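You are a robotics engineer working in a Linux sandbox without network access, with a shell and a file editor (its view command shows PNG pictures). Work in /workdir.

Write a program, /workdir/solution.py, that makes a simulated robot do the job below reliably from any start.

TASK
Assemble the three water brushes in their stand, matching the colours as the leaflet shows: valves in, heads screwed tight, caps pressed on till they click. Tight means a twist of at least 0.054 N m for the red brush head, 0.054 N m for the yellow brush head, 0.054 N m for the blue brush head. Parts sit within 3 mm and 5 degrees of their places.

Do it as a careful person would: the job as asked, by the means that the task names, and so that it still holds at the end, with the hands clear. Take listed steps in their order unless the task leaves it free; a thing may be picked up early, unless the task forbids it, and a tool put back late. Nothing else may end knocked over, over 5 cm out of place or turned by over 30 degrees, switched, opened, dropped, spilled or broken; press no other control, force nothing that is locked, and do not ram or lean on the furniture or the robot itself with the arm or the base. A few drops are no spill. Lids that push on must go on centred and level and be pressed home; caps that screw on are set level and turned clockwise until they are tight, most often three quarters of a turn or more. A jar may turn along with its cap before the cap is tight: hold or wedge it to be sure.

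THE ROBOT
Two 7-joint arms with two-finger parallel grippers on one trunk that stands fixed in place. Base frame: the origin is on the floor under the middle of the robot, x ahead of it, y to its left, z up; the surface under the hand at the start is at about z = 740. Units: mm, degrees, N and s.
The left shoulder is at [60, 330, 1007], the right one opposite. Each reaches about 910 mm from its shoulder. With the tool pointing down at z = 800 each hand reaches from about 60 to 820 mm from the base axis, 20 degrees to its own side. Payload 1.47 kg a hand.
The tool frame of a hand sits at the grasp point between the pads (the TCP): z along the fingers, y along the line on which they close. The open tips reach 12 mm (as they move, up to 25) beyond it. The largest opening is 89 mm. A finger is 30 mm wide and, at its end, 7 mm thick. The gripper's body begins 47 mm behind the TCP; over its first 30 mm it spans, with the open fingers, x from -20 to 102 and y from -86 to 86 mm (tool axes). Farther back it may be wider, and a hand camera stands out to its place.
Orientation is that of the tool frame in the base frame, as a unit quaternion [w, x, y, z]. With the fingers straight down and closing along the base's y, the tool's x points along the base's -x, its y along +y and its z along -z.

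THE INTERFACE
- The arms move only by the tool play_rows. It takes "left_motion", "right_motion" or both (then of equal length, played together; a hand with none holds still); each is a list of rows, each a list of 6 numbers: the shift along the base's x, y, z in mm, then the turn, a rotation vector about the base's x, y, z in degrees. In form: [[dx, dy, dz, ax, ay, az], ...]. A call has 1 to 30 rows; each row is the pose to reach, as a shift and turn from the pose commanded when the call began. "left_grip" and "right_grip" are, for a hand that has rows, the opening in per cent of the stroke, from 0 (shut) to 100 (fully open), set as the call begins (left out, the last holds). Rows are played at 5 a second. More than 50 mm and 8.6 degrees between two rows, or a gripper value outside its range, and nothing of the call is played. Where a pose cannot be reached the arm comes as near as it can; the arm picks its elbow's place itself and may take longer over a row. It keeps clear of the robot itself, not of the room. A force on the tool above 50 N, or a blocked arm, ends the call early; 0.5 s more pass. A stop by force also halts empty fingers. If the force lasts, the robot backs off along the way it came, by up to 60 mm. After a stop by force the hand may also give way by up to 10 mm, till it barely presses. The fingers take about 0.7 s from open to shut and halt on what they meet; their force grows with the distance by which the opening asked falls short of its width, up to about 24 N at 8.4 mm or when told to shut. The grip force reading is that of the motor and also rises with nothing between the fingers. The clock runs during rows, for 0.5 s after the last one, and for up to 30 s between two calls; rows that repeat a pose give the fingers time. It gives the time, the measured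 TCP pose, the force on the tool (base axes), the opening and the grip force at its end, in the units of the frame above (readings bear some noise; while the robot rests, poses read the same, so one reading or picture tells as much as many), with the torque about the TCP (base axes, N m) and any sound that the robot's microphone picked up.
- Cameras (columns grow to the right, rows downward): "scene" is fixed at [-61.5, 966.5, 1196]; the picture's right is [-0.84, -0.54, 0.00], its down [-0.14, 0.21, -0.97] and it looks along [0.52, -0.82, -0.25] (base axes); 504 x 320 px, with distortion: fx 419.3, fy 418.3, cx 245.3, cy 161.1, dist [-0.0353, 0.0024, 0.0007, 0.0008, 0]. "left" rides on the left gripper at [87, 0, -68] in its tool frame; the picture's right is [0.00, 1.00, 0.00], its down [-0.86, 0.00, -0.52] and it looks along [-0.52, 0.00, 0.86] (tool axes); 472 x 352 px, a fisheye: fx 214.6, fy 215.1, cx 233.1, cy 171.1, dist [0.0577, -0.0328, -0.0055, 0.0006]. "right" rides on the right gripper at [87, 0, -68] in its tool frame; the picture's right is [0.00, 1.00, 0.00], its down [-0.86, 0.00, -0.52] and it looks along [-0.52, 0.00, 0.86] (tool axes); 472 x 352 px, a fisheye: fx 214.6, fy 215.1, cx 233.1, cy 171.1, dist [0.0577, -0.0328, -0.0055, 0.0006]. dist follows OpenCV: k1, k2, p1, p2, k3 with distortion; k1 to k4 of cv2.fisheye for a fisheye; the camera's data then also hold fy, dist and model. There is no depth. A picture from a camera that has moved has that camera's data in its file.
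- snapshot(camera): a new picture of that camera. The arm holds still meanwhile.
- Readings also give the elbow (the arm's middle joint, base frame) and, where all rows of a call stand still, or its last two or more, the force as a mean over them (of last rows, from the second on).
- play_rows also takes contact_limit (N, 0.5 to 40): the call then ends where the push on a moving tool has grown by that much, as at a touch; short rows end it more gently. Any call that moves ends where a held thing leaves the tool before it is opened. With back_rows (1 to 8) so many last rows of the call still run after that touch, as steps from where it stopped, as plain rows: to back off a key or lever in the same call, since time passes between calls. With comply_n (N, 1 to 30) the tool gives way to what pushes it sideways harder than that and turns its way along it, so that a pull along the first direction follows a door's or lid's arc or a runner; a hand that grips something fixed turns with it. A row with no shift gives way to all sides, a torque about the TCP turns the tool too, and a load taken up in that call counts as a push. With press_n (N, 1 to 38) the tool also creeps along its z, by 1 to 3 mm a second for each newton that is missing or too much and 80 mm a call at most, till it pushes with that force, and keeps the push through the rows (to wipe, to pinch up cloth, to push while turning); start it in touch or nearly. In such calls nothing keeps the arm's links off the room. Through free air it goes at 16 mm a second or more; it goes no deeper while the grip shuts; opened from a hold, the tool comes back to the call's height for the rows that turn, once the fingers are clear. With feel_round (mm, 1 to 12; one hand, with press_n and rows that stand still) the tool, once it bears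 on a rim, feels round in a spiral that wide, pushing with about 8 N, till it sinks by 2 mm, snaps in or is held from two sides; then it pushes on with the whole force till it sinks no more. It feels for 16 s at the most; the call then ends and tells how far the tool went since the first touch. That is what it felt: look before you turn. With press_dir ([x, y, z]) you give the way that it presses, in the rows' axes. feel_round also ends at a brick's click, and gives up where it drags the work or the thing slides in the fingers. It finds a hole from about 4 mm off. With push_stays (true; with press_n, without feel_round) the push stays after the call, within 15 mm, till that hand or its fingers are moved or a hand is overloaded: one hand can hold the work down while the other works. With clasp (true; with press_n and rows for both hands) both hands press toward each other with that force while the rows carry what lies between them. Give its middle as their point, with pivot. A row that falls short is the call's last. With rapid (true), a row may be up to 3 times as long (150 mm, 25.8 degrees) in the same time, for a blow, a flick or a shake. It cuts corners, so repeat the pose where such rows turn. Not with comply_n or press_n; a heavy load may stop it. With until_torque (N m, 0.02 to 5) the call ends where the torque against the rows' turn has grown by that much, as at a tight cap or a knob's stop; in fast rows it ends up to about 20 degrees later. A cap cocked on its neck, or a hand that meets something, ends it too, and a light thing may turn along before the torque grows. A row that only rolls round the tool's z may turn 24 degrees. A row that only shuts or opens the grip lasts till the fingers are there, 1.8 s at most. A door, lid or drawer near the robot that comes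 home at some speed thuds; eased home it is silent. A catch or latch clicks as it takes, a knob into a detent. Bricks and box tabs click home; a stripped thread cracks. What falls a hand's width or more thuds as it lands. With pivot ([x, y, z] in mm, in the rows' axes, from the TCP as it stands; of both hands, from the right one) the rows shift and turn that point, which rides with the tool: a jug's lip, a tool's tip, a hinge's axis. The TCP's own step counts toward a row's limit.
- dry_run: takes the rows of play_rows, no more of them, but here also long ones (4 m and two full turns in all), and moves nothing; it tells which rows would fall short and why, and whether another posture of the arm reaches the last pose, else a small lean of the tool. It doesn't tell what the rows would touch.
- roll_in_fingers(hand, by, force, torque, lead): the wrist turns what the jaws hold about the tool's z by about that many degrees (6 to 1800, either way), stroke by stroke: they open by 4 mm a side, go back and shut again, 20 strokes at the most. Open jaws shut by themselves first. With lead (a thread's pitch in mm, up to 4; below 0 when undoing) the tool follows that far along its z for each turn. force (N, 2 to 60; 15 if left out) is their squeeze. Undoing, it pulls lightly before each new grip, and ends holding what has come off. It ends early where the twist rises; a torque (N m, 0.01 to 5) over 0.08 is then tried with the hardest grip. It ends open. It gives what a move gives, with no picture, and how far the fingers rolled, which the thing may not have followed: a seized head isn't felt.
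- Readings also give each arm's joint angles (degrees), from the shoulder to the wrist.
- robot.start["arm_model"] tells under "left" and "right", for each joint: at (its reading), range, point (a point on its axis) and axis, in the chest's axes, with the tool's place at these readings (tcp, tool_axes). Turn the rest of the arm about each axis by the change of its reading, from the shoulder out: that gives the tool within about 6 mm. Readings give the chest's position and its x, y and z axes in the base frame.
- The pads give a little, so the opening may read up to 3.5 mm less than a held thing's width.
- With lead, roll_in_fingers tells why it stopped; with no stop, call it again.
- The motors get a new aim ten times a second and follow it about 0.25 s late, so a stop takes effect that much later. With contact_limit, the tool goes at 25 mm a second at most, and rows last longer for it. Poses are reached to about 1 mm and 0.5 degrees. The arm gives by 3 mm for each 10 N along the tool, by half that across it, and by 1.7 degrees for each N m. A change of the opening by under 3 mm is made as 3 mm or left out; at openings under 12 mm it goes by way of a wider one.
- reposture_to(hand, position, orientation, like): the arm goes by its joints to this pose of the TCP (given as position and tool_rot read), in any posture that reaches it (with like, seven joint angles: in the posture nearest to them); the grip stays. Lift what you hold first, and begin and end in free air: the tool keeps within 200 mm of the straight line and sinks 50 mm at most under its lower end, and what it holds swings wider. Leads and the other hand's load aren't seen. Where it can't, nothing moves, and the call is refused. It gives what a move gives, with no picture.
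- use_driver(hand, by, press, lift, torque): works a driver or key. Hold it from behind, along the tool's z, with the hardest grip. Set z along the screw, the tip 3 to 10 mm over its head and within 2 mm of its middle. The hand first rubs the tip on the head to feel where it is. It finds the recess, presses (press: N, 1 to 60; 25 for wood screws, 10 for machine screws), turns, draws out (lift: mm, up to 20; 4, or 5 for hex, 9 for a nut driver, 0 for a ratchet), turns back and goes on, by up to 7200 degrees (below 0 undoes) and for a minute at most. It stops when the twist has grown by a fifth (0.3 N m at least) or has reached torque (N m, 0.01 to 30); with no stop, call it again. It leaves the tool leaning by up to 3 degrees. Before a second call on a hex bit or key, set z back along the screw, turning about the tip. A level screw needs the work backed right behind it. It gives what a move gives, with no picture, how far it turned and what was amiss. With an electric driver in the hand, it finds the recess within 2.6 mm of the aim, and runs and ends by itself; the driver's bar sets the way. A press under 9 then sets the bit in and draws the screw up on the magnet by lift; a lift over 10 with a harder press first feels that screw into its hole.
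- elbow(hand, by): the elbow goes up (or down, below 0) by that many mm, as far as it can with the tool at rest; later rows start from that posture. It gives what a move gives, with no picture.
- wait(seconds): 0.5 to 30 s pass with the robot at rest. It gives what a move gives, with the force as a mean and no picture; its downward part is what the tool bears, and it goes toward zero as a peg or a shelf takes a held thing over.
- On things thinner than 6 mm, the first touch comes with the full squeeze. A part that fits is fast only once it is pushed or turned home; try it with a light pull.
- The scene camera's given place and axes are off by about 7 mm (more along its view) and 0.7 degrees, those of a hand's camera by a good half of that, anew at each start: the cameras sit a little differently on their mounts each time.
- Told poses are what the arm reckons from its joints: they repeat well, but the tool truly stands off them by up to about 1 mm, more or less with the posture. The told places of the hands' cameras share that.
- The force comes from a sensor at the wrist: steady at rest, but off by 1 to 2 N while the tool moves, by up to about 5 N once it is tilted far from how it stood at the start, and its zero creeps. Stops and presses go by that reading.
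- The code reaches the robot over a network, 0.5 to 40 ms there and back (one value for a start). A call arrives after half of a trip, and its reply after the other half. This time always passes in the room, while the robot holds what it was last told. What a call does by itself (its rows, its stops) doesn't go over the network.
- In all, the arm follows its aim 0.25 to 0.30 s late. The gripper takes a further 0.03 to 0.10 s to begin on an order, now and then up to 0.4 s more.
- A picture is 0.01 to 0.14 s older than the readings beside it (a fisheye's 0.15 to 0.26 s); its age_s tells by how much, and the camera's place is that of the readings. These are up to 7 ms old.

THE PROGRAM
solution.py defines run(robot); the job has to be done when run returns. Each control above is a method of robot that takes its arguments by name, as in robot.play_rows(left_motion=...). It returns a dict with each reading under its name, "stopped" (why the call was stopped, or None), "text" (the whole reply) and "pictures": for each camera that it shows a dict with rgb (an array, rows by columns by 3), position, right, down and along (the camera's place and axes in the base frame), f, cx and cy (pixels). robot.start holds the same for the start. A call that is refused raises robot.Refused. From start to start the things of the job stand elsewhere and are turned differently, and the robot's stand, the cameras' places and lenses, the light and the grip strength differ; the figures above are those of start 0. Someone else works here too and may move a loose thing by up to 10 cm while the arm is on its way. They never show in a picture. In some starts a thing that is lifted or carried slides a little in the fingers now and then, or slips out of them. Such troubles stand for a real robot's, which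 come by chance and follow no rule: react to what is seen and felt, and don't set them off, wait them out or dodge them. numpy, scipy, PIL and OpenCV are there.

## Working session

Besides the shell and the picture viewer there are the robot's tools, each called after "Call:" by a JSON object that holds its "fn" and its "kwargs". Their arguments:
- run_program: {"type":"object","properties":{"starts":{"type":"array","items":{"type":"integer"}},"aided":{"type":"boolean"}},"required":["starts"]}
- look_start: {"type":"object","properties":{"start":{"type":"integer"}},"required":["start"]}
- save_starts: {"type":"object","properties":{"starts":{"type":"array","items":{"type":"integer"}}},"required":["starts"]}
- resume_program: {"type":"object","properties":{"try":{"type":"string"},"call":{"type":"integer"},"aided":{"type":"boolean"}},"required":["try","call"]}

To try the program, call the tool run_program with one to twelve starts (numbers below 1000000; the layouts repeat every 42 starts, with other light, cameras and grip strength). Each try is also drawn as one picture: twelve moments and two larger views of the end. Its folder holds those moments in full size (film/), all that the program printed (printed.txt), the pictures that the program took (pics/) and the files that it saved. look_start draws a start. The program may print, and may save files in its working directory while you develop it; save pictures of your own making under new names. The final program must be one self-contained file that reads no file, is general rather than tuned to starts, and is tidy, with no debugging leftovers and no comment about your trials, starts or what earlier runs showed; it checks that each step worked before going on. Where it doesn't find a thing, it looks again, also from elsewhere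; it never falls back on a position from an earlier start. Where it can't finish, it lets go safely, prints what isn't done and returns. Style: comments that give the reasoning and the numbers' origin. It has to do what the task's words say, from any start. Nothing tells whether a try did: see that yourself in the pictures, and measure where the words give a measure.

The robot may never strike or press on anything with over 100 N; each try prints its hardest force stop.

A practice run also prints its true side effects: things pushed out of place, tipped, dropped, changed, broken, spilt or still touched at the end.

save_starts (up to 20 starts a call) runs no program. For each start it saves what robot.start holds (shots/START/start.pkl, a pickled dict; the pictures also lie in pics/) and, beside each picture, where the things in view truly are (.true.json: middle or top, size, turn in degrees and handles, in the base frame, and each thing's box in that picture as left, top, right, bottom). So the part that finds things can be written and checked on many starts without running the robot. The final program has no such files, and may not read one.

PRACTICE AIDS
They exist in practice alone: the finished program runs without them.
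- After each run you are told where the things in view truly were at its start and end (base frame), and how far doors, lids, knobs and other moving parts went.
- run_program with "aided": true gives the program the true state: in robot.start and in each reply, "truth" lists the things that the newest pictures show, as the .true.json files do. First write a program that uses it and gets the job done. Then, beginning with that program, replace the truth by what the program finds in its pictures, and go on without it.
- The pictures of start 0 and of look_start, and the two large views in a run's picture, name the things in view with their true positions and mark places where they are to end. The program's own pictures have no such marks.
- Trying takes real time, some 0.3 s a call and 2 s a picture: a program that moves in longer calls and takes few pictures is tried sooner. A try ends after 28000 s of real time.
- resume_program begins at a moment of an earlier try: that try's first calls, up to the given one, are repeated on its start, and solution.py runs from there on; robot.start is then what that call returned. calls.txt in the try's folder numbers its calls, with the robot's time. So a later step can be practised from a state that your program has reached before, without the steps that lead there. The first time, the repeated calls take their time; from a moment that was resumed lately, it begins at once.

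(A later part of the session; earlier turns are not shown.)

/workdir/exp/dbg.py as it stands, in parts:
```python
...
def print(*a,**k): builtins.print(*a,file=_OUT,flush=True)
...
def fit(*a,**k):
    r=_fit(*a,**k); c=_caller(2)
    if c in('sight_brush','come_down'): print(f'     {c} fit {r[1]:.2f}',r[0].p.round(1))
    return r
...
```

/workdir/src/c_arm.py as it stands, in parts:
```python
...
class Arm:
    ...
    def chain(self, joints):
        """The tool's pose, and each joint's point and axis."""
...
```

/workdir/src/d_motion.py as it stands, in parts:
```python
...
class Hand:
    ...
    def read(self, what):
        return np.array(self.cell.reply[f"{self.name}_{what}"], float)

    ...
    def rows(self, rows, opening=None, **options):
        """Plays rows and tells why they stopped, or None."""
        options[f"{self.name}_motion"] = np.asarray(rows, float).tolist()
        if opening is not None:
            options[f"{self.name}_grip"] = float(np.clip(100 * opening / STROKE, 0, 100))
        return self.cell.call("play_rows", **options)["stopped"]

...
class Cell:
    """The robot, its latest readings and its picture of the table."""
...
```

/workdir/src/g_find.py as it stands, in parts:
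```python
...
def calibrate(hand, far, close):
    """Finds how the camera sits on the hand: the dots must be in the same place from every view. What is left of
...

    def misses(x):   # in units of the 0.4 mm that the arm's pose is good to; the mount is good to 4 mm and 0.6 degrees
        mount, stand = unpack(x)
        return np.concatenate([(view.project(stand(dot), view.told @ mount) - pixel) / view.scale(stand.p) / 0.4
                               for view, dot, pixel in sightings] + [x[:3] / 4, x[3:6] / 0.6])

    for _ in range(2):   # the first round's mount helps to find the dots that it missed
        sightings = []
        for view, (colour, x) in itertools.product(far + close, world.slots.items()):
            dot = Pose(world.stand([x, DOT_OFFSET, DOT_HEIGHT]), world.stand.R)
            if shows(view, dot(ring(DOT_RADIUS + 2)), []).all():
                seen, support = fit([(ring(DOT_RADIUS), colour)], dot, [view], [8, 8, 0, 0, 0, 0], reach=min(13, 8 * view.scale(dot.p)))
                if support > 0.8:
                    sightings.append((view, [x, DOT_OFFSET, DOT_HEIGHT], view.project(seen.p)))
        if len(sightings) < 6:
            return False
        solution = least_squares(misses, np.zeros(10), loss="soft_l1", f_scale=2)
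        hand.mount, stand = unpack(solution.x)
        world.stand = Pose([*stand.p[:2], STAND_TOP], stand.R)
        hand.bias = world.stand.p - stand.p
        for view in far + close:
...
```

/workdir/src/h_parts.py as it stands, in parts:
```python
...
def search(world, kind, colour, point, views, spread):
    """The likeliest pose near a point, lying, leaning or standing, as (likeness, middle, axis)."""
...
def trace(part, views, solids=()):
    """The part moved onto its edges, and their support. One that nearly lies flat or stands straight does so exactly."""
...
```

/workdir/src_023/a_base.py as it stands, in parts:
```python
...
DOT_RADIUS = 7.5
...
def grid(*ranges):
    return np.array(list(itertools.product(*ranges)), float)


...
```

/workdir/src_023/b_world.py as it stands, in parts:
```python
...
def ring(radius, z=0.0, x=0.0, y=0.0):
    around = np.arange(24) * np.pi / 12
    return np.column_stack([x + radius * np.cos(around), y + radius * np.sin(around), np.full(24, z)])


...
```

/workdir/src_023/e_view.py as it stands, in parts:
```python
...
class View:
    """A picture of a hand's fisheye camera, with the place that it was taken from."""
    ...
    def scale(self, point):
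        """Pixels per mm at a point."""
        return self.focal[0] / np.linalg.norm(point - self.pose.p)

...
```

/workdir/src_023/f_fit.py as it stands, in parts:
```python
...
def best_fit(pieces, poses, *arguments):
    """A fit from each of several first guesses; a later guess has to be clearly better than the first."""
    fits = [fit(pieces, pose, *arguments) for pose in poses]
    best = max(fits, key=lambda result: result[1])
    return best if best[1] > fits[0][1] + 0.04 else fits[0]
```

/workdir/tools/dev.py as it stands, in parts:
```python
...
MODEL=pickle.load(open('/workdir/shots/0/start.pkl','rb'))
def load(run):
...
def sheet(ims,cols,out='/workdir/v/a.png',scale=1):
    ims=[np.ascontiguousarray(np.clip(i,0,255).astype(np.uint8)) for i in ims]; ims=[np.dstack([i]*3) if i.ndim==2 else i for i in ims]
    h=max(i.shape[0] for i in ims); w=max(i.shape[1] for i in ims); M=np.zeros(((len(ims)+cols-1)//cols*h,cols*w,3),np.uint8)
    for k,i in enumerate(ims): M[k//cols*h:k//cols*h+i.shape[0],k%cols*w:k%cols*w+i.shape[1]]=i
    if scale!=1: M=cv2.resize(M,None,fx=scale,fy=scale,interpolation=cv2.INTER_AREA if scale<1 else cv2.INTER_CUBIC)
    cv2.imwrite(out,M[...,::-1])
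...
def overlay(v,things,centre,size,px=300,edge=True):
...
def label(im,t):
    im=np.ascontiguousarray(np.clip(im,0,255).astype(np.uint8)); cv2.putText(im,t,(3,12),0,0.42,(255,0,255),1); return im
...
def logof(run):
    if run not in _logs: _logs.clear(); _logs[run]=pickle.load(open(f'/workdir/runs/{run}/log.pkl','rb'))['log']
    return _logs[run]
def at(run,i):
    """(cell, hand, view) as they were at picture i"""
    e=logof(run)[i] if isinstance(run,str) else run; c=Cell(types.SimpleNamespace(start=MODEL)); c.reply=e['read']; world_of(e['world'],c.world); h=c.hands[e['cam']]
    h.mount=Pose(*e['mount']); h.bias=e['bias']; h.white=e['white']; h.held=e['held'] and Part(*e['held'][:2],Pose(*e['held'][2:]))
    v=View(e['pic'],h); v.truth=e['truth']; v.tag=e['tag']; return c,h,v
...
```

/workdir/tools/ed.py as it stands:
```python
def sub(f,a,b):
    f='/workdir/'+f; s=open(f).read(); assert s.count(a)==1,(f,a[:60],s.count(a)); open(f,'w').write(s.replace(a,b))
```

View /workdir/v/a.png

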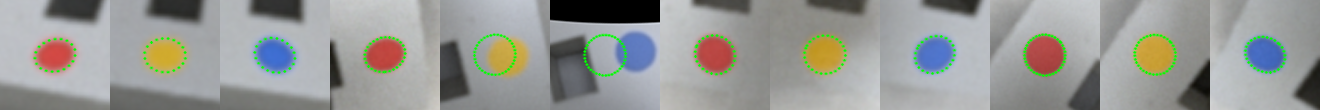

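```bash
cd /workdir; export OMP_NUM_THREADS=1; python - <<'E'
exec(open('tools/ed.py').read())
sub('src/g_find.py','''                seen, support = fit([(ring(DOT_RADIUS), colour)], dot, [view], [8, 8, 0, 0, 0, 0], reach=min(13, 8 * view.scale(dot.p)))
''','''                # The camera may sit over 10 mm off, along its view too, which changes the dot's size.
                guesses = [dot + shift for shift in grid((0, -9, 9), (0, -9, 9), [0])]
                seen, support = best_fit([(ring(DOT_RADIUS), colour)], guesses, [view], [8, 8, 8, 0, 0, 0], np.zeros(3), 6 * view.scale(dot.p))
''')
sub('src/g_find.py','the mount is good to 4 mm and 0.6 degrees','the mount is good to 5 mm and 0.6 degrees')
sub('src/g_find.py','[x[:3] / 4, x[3:6] / 0.6]','[x[:3] / 5, x[3:6] / 0.6]')
E
cat > exp/c3.py <<'E'
exec(open('/workdir/tools/dev.py').read())
import re
for d in sorted(glob.glob('runs/02[1-9]_start*')):
    run=d[5:]
    if not any(a in run for a in sys.argv[1:]): continue
    L=logof(run); txt=open(d+'/trace.txt').read(); out=[]
    for m in re.finditer(r'pic (\d+) calib t=[\d.]+\n   calib (\w+) (\w+) \[([^\]]*)\]',txt):
        i=int(m.group(1)); k=i
        while L[k]['tag']=='calib': k-=1
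        c,h,_=at(run,k+1); V=[]
        for j in range(k-2,i+1):
            c.reply=L[j]['read']; V.append(View(L[j]['pic'],h))
        t=time.time(); r=calibrate(h,V[:3],V[3:]); out.append(f"{m.group(2)[0]} {m.group(3)[0]}>{str(r)[0]} {h.mount.p.round(1)} d{np.abs(h.mount.p-np.array(m.group(4).split(),float)).max():.1f} b{h.bias[2]:.1f}")
    print(run,' | '.join(out),f'{time.time()-t:.1f}s')
E
(python exp/c3.py 021_ 023_start1 > v/c3a.txt &); python exp/c3.py 024_ 023_start2 023_start3 023_start9 | cut -c1-260; sleep 5; cut -c1-200 v/c3a.txt
```

```text
023_start20 l T>T [-1.8  0.1  2.1] d0.0 b1.0 | r T>T [0.9 4.4 0.5] d0.0 b0.8 3.4s
023_start21 l T>T [ 0.2 -4.2 -6.9] d0.1 b0.9 | r T>T [ 0.1 -0.2  5.3] d0.2 b0.1 4.7s
023_start22 l T>T [3.9 3.2 0.5] d0.0 b0.4 | r T>T [4.1 1.5 8.1] d0.1 b-0.3 4.6s
023_start23 l T>T [-0.8 -0.1 -0.1] d0.1 b0.6 | r T>T [-0.4 -0.6 -5.5] d0.2 b-0.5 3.6s
023_start24 l T>T [0.7 2.2 0.8] d0.2 b-0.5 | r T>T [-4.3  0.8 -5.1] d0.1 b0.3 3.9s
023_start39 l T>T [-1.2  4.5  2.4] d0.0 b0.3 | r T>T [ 3.5 -3.7  6.5] d0.3 b1.3 3.8s
023_start9 l T>T [-4.9  0.7 -9.3] d0.2 b-0.4 | r T>T [-0.1 -0.1  2.4] d0.0 b-0.0 3.6s
024_start15 l T>T [ 1.7 -1.7 -0.4] d0.0 b0.0 | r T>T [2.  4.5 4.4] d0.1 b-0.1 3.7s
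024_start18 l T>T [-1.8  0.6 -3. ] d0.0 b-0.2 | r T>T [ 3.6  4.6 -5.7] d0.0 b-0.7 4.2s
024_start21 l T>T [-0.1 -4.4 -7.1] d0.1 b0.5 | r T>T [0.1 0.2 5.4] d0.2 b0.1 3.7s
024_start23 l T>T [-0.8  0.5 -0.8] d0.1 b-0.3 | r T>T [-0.5 -0.7 -5.5] d0.2 b-0.1 4.6s
024_start25 l T>T [ 0.2 -0.   2.9] d0.1 b-0.0 | r T>T [ 0.  -2.4  6.4] d0.0 b0.9 4.2s
024_start26 l F>T [-4.1  4.6 -7.1] d7.1 b0.5 | l F>T [-3.9  4.8 -7.2] d7.2 b0.4 | l F>T [-4.2  5.1 -7.5] d7.5 b-0.1 | r F>T [ 0.4  3.3 -7.9] d2.4 b0.7 | r T>T [ 0.6  3.7 -8.1] d0.0 b0.4 4.9s
024_start27 l T>T [ 0.5  1.3 -3.7] d0.0 b0.1 | r T>T [-0.5  2.  -3.5] d0.0 b0.1 5.1s
024_start28 l T>T [5.6 2.3 4.4] d0.0 b0.1 | r T>T [ 2.8 -4.5 -0.3] d0.0 b0.7 4.9s
024_start29 l T>T [-0.6 -0.2  2.6] d0.5 b0.2 | r T>T [ 0.5  0.4 -2.6] d0.1 b0.6 5.3s
024_start30 l T>T [1.7 2.2 8.4] d0.1 b0.0 | r F>F [ 2.   1.4 -3.1] d0.1 b0.4 | r F>F [ 2.2  0.8 -2.6] d0.0 b0.8 | r T>T [ 2.1  1.8 -3.5] d0.1 b-0.0 5.2s
024_start31 l T>T [-1.9  0.8 -0.3] d0.0 b-0.0 | r T>T [ 1.   1.8 -1.6] d0.1 b0.3 5.2s
024_start9 l T>T [-5.   0.4 -9.4] d0.2 b-0.6 | r T>T [ 0.1 -0.5  2.9] d0.0 b0.3 6.7s
021_start1 l T>T [0.5 4.4 9.5] d0.1 b0.5 | r T>T [-1.8  2.6 -2.5] d0.0 b0.8 3.7s
021_start10 l T>T [-1.1  1.3 -8.8] d0.1 b0.0 | r T>T [-2.2  0.2  4. ] d0.0 b0.5 4.5s
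021_start11 l T>T [ 1.8 -1.3  8. ] d0.1 b0.4 | r T>T [0.5 2.6 6.5] d0.0 b-0.1 3.7s
021_start12 l T>T [3.  1.3 0.7] d0.2 b-0.0 | r T>T [ 1.3  1.4 -6.1] d0.0 b0.4 5.3s
021_start13 l T>T [0.7 6.1 4.8] d0.0 b-1.1 | r T>T [-4.9  0.8  8.1] d0.0 b0.1 4.4s
021_start16 l T>T [ 2.  -0.7 -3.4] d0.0 b0.2 | r T>T [-3.4 -5.9  0.9] d0.0 b-0.1 4.2s
021_start35 l T>T [ 0.6 -4.   6.8] d0.0 b-0.2 | r T>T [1.6 0.5 3.3] d0.0 b-0.2 3.4s
021_start5 l T>T [-1.1 -2.1 -3.5] d0.0 b-0.5 | r T>T [-4.2  1.7  9.6] d0.0 b-0.2 4.0s
021_start6 l T>T [ 1.6 -1.7 -7. ] d0.2 b-0.1 | r T>T [-7.2  0.8  0. ] d0.0 b-0.3 5.3s
021_start7 l T>T [3.3 3.  4.8] d0.1 b-0.3 | r T>T [2.5 4.3 8.3] d0.2 b-0.5 5.5s
021_start8 l T>T [3.5 1.2 3.4] d0.1 b-0.2 | r T>T [ 4.1  3.3 -3.7] d0.0 b0.4 4.0s
021_start9 l T>T [-4.7  0.9 -9.8] d0.1 b-1.0 | r T>T [-0.1 -0.2  2.8] d0.0 b0.2 4.4s
023_start12 l T>T [2.7 1.  1.3] d0.3 b0.2 | r T>T [ 1.6  1.3 -5.4] d0.1 b0.6 5.7s
023_start14 l T>T [ 1.8 -2.2  0.8] d0.1 b1.0 | r T>T [-0.5 -0.4 -4. ] d0.1 b0.4 5.1s
023_start15 l T>T [ 1.5 -1.5 -0.2] d0.1 b0.1 | r T>T [2.3 4.6 4.8] d0.0 b-0.1 5.7s
023_start17 l T>T [ 2.3  2.9 -7.6] d0.0 b-0.7 | r T>T [ 7.1 -0.6  6.7] d0.0 b0.4 5.4s
023_start19 l T>T [-1.6 -0.4 -2.7] d0.1 b0.0 | r T>T [4.8 3.4 1. ] d0.0 b0.1 5.9s
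```

```bash
cd /workdir; export OMP_NUM_THREADS=1; grep -n -B14 -A6 "left the tool" runs/024_start29/trace.txt | cut -c1-250; grep -n -B9 -A3 "left the tool" runs/024_start18/trace.txt | cut -c1-250; grep -h "thud\|left the tool" runs/024_start27/trace.txt | cut -c1-200
```

```text
117-     sight_brush fit 0.97 [574.4  88.5 776. ]
118-     brush 0.73 [630.8  88.4 850. ]
119-   over left [630.4  88.  886.3] lean 0 [('barrel', [630.0, 89.0, 799.0], 0), ('valve', [631.0, 88.0, 851.0], 0)]
120-     touch press lim 2 at [631.1  88.1 885.7] short [0.7 0.1 4.5] F [-0.5 -0.7  0.7] w 0.0
121-     touch press lim 6 at [630.8  88.5 885.7] short [ 0.4  0.5 14.5] F [-0.1 -0.7  1.3] w 0.0
122-EXAMINE valve left t=347.5 [783. 376. 751.]
123-  pic 38 examine t=352.7
124-  pic 39 examine t=359.0
125-   examined valve [783.7 378.6 748.3] [ 0.83 -0.19 -0.52] err [ 0.1 -0.   0.3] tilt 121/122
126-PICK valve left t=365.8 pitch 134 side 1 tip [ 5.25 23.99] open 26 merit 0.63 tilt 15
127-  pic 40 pick t=375.1
128-     come_down fit 0.81 [773.2 381.1 754.9]
129-   picked w 14.0
130-LAY valve t=384.5
131:     > reposture_to 386.9 stopped (left hand): the held thing left the tool; the commanded pose is now the measured one
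132-  snap 2 t=386.9 the left hand was held up on its way
133-the left hand was held up on its way
134-     > play_rows 387.7 heard: thud
135-  pic 41 survey t=391.9
136-  pic 42 survey t=394.9
137-  pic 43 survey t=399.6
277- [100 0.02] [100 0.01] [100 0.01] [100 0.01] [100 0.01] [100! 0.00] [-79 0.00] [-76 0.02] [-73 0.09] [-70 0.10] [-67 0.11] [-64 0.25]EXAMINE blue cap right t=959.1 [ 561. -247.  758.]
278-  pic 74 examine t=966.7
279-  pic 75 examine t=971.4
280-   examined blue cap [ 562.1 -247.2  758.9] [-0.82  0.58 -0.  ] err [ 1.1 -0.2 -0.1] tilt 90/90
281-PICK blue cap right t=971.4 pitch 70 side 1 tip [-1.5 28. ] open 28.0 merit 1.29 tilt 20
282-  pic 76 pick t=976.3
283-     come_down fit 0.60 [ 582.1 -261.   759. ]
284-   picked w 14.4
285-LAY blue cap t=984.2
286:     > reposture_to 984.8 stopped (right hand): the held thing left the tool; the commanded pose is now the measured one
287-  snap 3 t=984.8 the right hand was held up on its way
288-     > hop off [  31.    9.  -17.  132.  -26.   29. -109.] [  31.  -11.  -14.  161.  -40.   13. -125.] [  31.    9.  -17.  132.  -26.   29. -109.]
289-the right hand was held up on its way
--
323-     > play_rows 1090.1 heard: snap | stopped in row 15 (right hand): touch
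324-     touch press lim 14 at [523.8 -92.8 938.5] short [ 1.7  0.6 15.2] F [-0.8 -0.6  0.6] w 0.0
325-EXAMINE yellow cap right t=1091.2 [ 662. -318.  761.]
326-  pic 89 examine t=1098.8
327-  pic 90 examine t=1103.8
328-   examined yellow cap [ 661.7 -318.5  758.7] [-0.98 -0.2  -0.  ] err [ 0.7 -0.5 -0.3] tilt 90/90
329-PICK yellow cap right t=1103.8 pitch 70 side 1 tip [-1.5 28. ] open 28.0 merit 1.29 tilt 20
330-  pic 91 pick t=1111.8
331-     come_down fit 0.69 [ 685.9 -313.9  759. ]
332:     > play_rows 1119.8 stopped in row 2 (right hand): the held thing left the tool; the commanded pose is now the measured one
333-     touch pick lim None at [ 650.  -320.3  850.9] short [0.2 0.5 0.2] F [-0.9 -0.7 -0.4] w 0.0
334-  snap 4 t=1119.8 the yellow cap isn't between the fingers
335-the yellow cap isn't between the fingers
```

```bash
cd /workdir; export OMP_NUM_THREADS=1; python - <<'E'
import glob,re,collections,numpy as np
W=collections.defaultdict(list)
for f in sorted(glob.glob('runs/02[0-9]_start*/trace.txt')):
    L=open(f).read().split('\n')
    for i,l in enumerate(L):
        m=re.search(r'PICK (?:\w+ )?(valve|cap|head|barrel) .*open ([\d.]+) ',l)
        if m:
            nxt=[]
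            for x in L[i+1:i+30]:
                if 'EXAMINE' in x or 'PICK' in x or 'PRESS' in x or 'SCREW' in x: break
                nxt.append(x)
            t=' '.join(nxt); w=re.search(r'picked w ([\d.]+)',t); w=w and float(w.group(1)); slip='left the tool' in t or 'between the fingers' in t
            k=m.group(1); std={'valve':11.4,'cap':19,'head':20,'barrel':20}[k]; o=float(m.group(2))
            skew=min(abs(o-std-9),abs(o-std-4))>0.1
            if w: W[k].append(w)
            if skew or slip or w and abs(w-std)>1.6: print(f[5:-10],l[l.index('PICK'):][5:],'| w',w,'SKEW'*skew,'SLIP'*slip,'LAY'*('LAY' in t))
for k,v in W.items(): print(k,len(v),np.percentile(v,[2,10,50,90,98]))
E
```

```text
020_start1 valve right t=732.2 pitch 90 side 1 tip [ 0.75 14.  ] open 15.4 merit 0.54 tilt 22 | w None  SLIP 
020_start5 valve left t=444.4 pitch 90 side 1 tip [0.75 7.  ] open 15.4 merit 0.51 tilt 22 | w None  SLIP 
021_start35 valve left t=313.1 pitch 0 side 1 tip [-9. 11.] open 20.4 merit 1.06 tilt 0 | w 11.5  SLIP 
021_start35 valve left t=454.3 pitch 90 side 1 tip [-3. 11.] open 31 merit 0.70 tilt 0 | w 22.1 SKEW  LAY
021_start5 valve left t=604.1 pitch 76 side 1 tip [3.  5.5] open 30 merit 0.77 tilt 30 | w 12.3 SKEW  LAY
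021_start8 valve left t=310.6 pitch 0 side 1 tip [ 3. 11.] open 20.4 merit 1.10 tilt 0 | w None  SLIP 
021_start8 valve left t=483.5 pitch 90 side -1 tip [-4.5  15.33] open 22 merit 0.62 tilt 0 | w None SKEW  
021_start8 valve left t=512.7 pitch 85 side -1 tip [-1.5  5. ] open 30 merit 0.80 tilt 10 | w 20.8 SKEW  LAY
021_start8 valve left t=612.8 pitch 90 side -1 tip [-3.75 15.33] open 27 merit 0.74 tilt 0 | w None SKEW  
021_start8 valve left t=641.0 pitch 90 side -1 tip [-4.5  15.33] open 27 merit 0.74 tilt 0 | w 11.6 SKEW  LAY
021_start8 valve left t=681.9 pitch 90 side 1 tip [-3. 26.] open 20.4 merit 0.93 tilt 0 | w 11.6  SLIP 
023_start19 blue cap right t=1214.9 pitch 70 side 1 tip [-3. 28.] open 28.0 merit 1.31 tilt 36 | w 19.7  SLIP 
023_start19 red cap right t=1362.5 pitch 90 side 1 tip [-8.35 24.5 ] open 58 merit 0.93 tilt 0 | w 48.9 SKEW  LAY
023_start19 blue cap left t=1478.4 pitch 90 side 1 tip [-4.59 24.5 ] open 58 merit 0.72 tilt 15 | w 48.9 SKEW  LAY
024_start18 blue cap right t=971.4 pitch 70 side 1 tip [-1.5 28. ] open 28.0 merit 1.29 tilt 20 | w 14.4  SLIP LAY
024_start18 yellow cap right t=1103.8 pitch 70 side 1 tip [-1.5 28. ] open 28.0 merit 1.29 tilt 20 | w None  SLIP 
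024_start29 valve left t=365.8 pitch 134 side 1 tip [ 5.25 23.99] open 26 merit 0.63 tilt 15 | w 14.0 SKEW SLIP LAY
barrel 129 [19.856 19.9   20.    20.1   20.2  ]
valve 139 [11.5  11.5  11.6  12.1  12.86]
head 112 [18.7   18.8   19.2   19.6   19.678]
cap 110 [18.7   19.08  19.2   19.6   19.782]
```

```bash
cd /workdir; export OMP_NUM_THREADS=1; cat > exp/hp2.py <<'E'
exec(open('/workdir/tools/dev.py').read())
c=Cell(types.SimpleNamespace(start=MODEL)); rows=[]
for d in sorted(glob.glob('runs/024_start2[1-9]')):
    D=pickle.load(open(d+'/log.pkl','rb')); H=D['hops']
    for k in range(1,len(H)):
        name,t0,t1,a,goal,got,depth=H[k]
        if depth==0 and abs(H[k-1][2]-t0)<0.01 and H[k-1][6]==0:
            h=c.hands[name]; rows.append((np.abs(goal-a).max(),t1-t0,np.linalg.norm(h.arm.chain(a)[0].p-h.arm.chain(goal)[0].p)))
    if d.endswith('29'):
        for x in H:
            if 380<x[1]<390: h=c.hands[x[0]]; print(x[1:3],[h.arm.chain(q)[0].p.round() for q in x[3:6]],np.abs(x[4]-x[3]).max())
r=np.array(rows)
for lo,hi in ((0,8),(8,15),(15,25),(25,40),(40,60),(60,90),(90,200)):
    s=r[(r[:,0]>=lo)&(r[:,0]<hi)]
    if len(s): print(lo,hi,len(s),np.median(s,0),np.percentile(s[:,1],[10,90]),np.median(s[:,2]/(s[:,1]-0.5)))
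E
python exp/hp2.py; grep -n "386\.\|384\.\|387\." runs/024_start29/calls.txt | cut -c1-200 | head
```

```text
(384.5, 386.9) [array([791., 382., 840.]), array([585., 310., 850.]), array([637., 327., 842.])] 62.89998410462749
(387.7, 389.4) [array([637., 330., 841.]), array([563., 314., 950.]), array([563., 315., 949.])] 35.327560663352386
(389.4, 390.9) [array([563., 315., 949.]), array([447., 370., 972.]), array([447., 369., 973.])] 35.35512132670482
0 8 6 [ 6.    0.95 59.25] [0.85 4.25] 134.39105321000144
8 15 26 [11.75  1.   57.4 ] [0.9 1.5] 105.35124405676834
15 25 53 [19.92  1.2  54.75] [1.1 1.4] 78.34101719166831
25 40 199 [ 30.73   1.5  123.91] [1.3 2.2] 108.40421641436505
40 60 285 [ 49.19   1.8  155.94] [1.6 1.9] 119.04335488166508
60 90 142 [ 64.93   2.1  124.49] [1.9 2.5] 88.6973723081027
90 200 6 [101.29   2.7   86.21] [2.55 2.9 ] 39.63148826031378
232:232 384.5 s play_rows
233:233 386.9 s reposture_to
234:234 387.7 s play_rows
875:875 1384.7 s play_rows
876:876 1386.4 s reposture_to
877:877 1387.4 s wait
878:878 1387.4 s snapshot
```

```bash
cd /workdir; export OMP_NUM_THREADS=1; grep -n "EXAMINE\|examined\|SHOVE\|STOCK\|^the\|^no \|touch shove\|PICK" runs/024_start9/trace.txt | sed -n '20,42p' | cut -c1-330; echo; grep -n "EXAMINE\|examined\|SHOVE\|STOCK\|^the\|^no \|PICK" runs/024_start25/trace.txt | sed -n '17,32p' | cut -c1-250; echo;  grep -n "STOCK\|^no " runs/024_start27/trace.txt | cut -c1-330
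```

```text
175:EXAMINE red head right t=483.3 [ 769. -121.  759.]
178:   examined red head [ 769.4 -121.6  759. ] [-0.67  0.74  0.  ] err [-0.1  0.   1. ] tilt 90/90
179:PICK red head right t=499.0 pitch 70 side -1 tip [-2.25 12.  ] open 29.0 merit 1.02 tilt 20
201: [50! 0.01] [4 0.02] [7 0.04] [10 0.02] [13 0.04] [16 0.04] [19 0.04] [22 0.05] [25 0.04] [28 0.02] [31 0.03] [50 0.06] [50! 0.00] [-15 0.01] [-12 0.01] [-9 0.02] [-6 0.04] [-3 0.02] [0 0.03] [3 0.03] [6 0.04] [9 0.03] [12 0.04] [50! -0.03] [-29 -0.03] [-26 0.00] [-23 -0.01] [-20 0.02] [-17 0.00] [-14 0.01] [-11 0.03] [-8 0.
204:   examined blue head [779.  -12.  749.9] [ 0.76 -0.65 -0.  ] err [ 0.9 -0.8 -0.1] tilt 90/90
205:SHOVE blue head right t=751.5 (array([799.57, -64.93, 767.52]), array([ 0.34,  0.15, -0.93]), array([0.88, 0.31, 0.37]), array([-0.34,  0.94,  0.  ]))
208:EXAMINE blue head left t=775.1 [766.  26. 750.]
212:the blue head isn't where it seemed to be
219:STOCK 818.6 stand [645.  -6. 776.] boards 2 clutter 19 ['blue cap [ 709. -351.  750.]', 'red cap [590. -90. 759.]', 'blue head [770.  -3. 749.]', 'yellow cap [ 589. -186.  760.]', 'yellow head [ 621. -376.  750.]']
220:EXAMINE blue head right t=818.6 [770.  -3. 749.]
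223:   examined blue head [769.3  -3.8 749.7] [ 0.99  0.11 -0.  ] err [ 0.4 -0.7  0.7] tilt 90/90
224:SHOVE blue head right t=843.0 None
225:SHOVE blue head left t=843.0 None
227:the fingers can't get at the blue head
228:EXAMINE blue head right t=843.0 [769.  -4. 750.]
231:   examined blue head [769.3  -3.7 749.7] [ 0.99  0.13 -0.  ] err [ 0.4 -0.4  0.7] tilt 90/90
232:SHOVE blue head right t=870.2 None
233:SHOVE blue head left t=870.2 None
235:the fingers can't get at the blue head
250:STOCK 942.6 stand [646.  -7. 776.] boards 2 clutter 18 ['blue cap [ 709. -351.  750.]', 'red cap [591. -90. 759.]', 'blue head [770.  -4. 749.]', 'yellow cap [ 589. -186.  759.]', 'yellow head [ 620. -376.  750.]']
251:EXAMINE blue head right t=942.6 [770.  -4. 749.]
254:   examined blue head [769.2  -3.6 749.6] [ 0.99  0.12 -0.  ] err [ 0.3 -0.3  0.6] tilt 90/90
255:SHOVE blue head right t=972.5 None

148:EXAMINE valve right t=415.9 [ 781. -196.  752.]
151:   examined valve [ 778.4 -196.1  748. ] [ 0.78  0.12 -0.62] err [ 243.9 -182.4 -101.8] tilt 128/0
152:SHOVE valve right t=432.9 None
153:SHOVE valve left t=439.7 None
155:the fingers can't get at the valve
156:EXAMINE valve right t=439.7 [ 778. -196.  748.]
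160:the valve isn't where it seemed to be
175:STOCK 522.3 stand [533. -14. 776.] boards 2 clutter 18 ['blue head [ 566. -189.  759.]', 'blue cap [ 626. -321.  759.]', 'yellow head [ 565. -277.  759.]', 'red cap [ 560. -328.  759.]', 'red head [ 702. -385.  750.]', 'yellow cap [ 627. -183.  7
176:EXAMINE valve left t=522.3 [687. 190. 773.]
179:   examined valve [687.3 189.7 768.6] [ 0. -0.  1.] err [ 0.3 -0.3  2.6] tilt 0/0
180:PICK valve left t=555.5 pitch 0 side 1 tip [ 0. 11.] open 20.4 merit 1.13 tilt 0
203:EXAMINE blue head right t=601.4 [ 566. -189.  759.]
206:   examined blue head [ 565.2 -188.9  759.1] [-0.19 -0.98  0.  ] err [-0.2 -0.9  1.1] tilt 90/90
207:PICK blue head right t=615.0 pitch 70 side 1 tip [-2.25 12.  ] open 29.0 merit 1.27 tilt 20
229: [100 0.00] [100 0.01] [100 0.01] [100 0.01] [100 0.00] [100! -0.03] [-84 0.00] [-81 0.00] [-78 0.03] [-75 0.08] [-72 0.10] [-69 0.09] [-66 0.13]EXAMINE red head right t=728.4 [ 702. -385.  750.]
232:   examined red head [ 702.3 -385.2  750.1] [-0.97 -0.25 -0.  ] err [-1.  -0.1  0.1] tilt 90/90

17:STOCK 74.7 stand [603.  67. 776.] boards 2 clutter 19 ['blue head [ 764. -169.  759.]', 'yellow cap [ 741. -266.  759.]', 'blue barrel [644. 273. 768.]', 'blue cap [ 693. -260.  759.]', 'red barrel [641. 211. 768.]', 'yellow barrel [646. 336. 767.]', 'valve [773. 296. 761.]', 'valve [672. 178. 761.]', 'red cap [ 670. -214.  7
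227:no head is in sight
234:STOCK 770.9 stand [603.  66. 776.] boards 2 clutter 19 ['red cap [ 671. -213.  759.]', 'yellow cap [ 741. -265.  759.]', 'blue cap [ 693. -260.  759.]']
236:no head is in sight
251:STOCK 849.0 stand [603.  67. 776.] boards 2 clutter 18 ['blue cap [ 693. -260.  759.]', 'yellow cap [ 741. -265.  758.]', 'red cap [ 671. -213.  759.]']
253:no head is in sight
268:STOCK 933.2 stand [603.  67. 776.] boards 2 clutter 18 ['blue cap [ 693. -259.  759.]', 'red cap [ 671. -213.  759.]', 'yellow cap [ 741. -265.  758.]']
270:no head is in sight
285:STOCK 1017.6 stand [603.  67. 776.] boards 2 clutter 18 ['blue cap [ 693. -260.  759.]', 'yellow cap [ 741. -265.  759.]', 'red cap [ 671. -213.  759.]']
287:no head is in sight
302:STOCK 1103.1 stand [603.  67. 776.] boards 2 clutter 18 ['blue cap [ 692. -260.  759.]', 'yellow cap [ 741. -265.  758.]', 'red cap [ 671. -213.  760.]']
304:no head is in sight
319:STOCK 1188.8 stand [603.  67. 776.] boards 2 clutter 18 ['blue cap [ 693. -260.  760.]', 'red cap [ 671. -213.  759.]', 'yellow head [ 787. -246.  759.]']
402:no cap is in sight
409:STOCK 1512.1 stand [603.  66. 776.] boards 2 clutter 19 ['yellow cap [ 896. -358.  749.]']
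```

```bash
cd /workdir; export OMP_NUM_THREADS=1; cat > exp/o1.py <<'E'
# o1.py run:pic:size ... : overlays of loose parts round the examined place
exec(open('/workdir/tools/dev.py').read())
ims=[]
for a in sys.argv[1:]:
    run,i,x,y,size=a.split(':'); c,h,v=at(run,int(i)); p=np.array([float(x),float(y),752.]); w=c.world
    ims.append(label(overlay(v,[q for q in w.loose if np.linalg.norm(q.middle-p)<float(size)],p,float(size),300),a))
sheet(ims,4)
E
grep -n -A2 "EXAMINE blue head\|EXAMINE yellow head" runs/024_start9/trace.txt | head -24 | cut -c1-100 | tr '\n' ' '; grep -n -B3 "SHOVE" runs/024_start25/trace.txt | head -8 | cut -c1-100
```

```text
201: [50! 0.01] [4 0.02] [7 0.04] [10 0.02] [13 0.04] [16 0.04] [19 0.04] [22 0.05] [25 0.04] [28 0. 202-  pic 56 examine t=742.2 203-  pic 57 examine t=747.0 -- 208:EXAMINE blue head left t=775.1 [766.  26. 750.] 209-  pic 59 examine t=786.4 210-  pic 60 examine t=791.6 -- 220:EXAMINE blue head right t=818.6 [770.  -3. 749.] 221-  pic 67 examine t=831.2 222-  pic 68 examine t=838.2 -- 228:EXAMINE blue head right t=843.0 [769.  -4. 750.] 229-  pic 69 examine t=858.1 230-  pic 70 examine t=864.7 -- 251:EXAMINE blue head right t=942.6 [770.  -4. 749.] 252-  pic 85 examine t=961.1 253-  pic 86 examine t=967.1 -- 259:EXAMINE yellow head right t=972.5 [ 620. -376.  750.] 260-  pic 87 examine t=987.6 261-  pic 88 examine t=993.2 -- 149-  pic 44 examine t=427.1
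150-  pic 45 examine t=432.9
151-   examined valve [ 778.4 -196.1  748. ] [ 0.78  0.12 -0.62] err [ 243.9 -182.4 -101.8] tilt 128
152:SHOVE valve right t=432.9 None
153:SHOVE valve left t=439.7 None
```

```bash
cd /workdir && wc -l src/*.py && cat build.sh && ls runs | tail -15
```

```text
   128 src/a_base.py
   173 src/b_world.py
   128 src/c_arm.py
   267 src/d_motion.py
   112 src/e_view.py
   100 src/f_fit.py
   189 src/g_find.py
   200 src/h_parts.py
   229 src/i_plan.py
    84 src/j_survey.py
   144 src/k_pick.py
   128 src/l_put.py
    98 src/m_fasten.py
   157 src/n_job.py
  2137 total
#!/bin/sh
# build.sh [extra files]: concatenates src and the extras into solution.py
cd /workdir && cat src/*.py "$@" > solution.py && python -m py_compile solution.py && wc -l solution.py
023_start24
023_start39
023_start9
024_start15
024_start18
024_start21
024_start23
024_start25
024_start26
024_start27
024_start28
024_start29
024_start30
024_start31
024_start9
```

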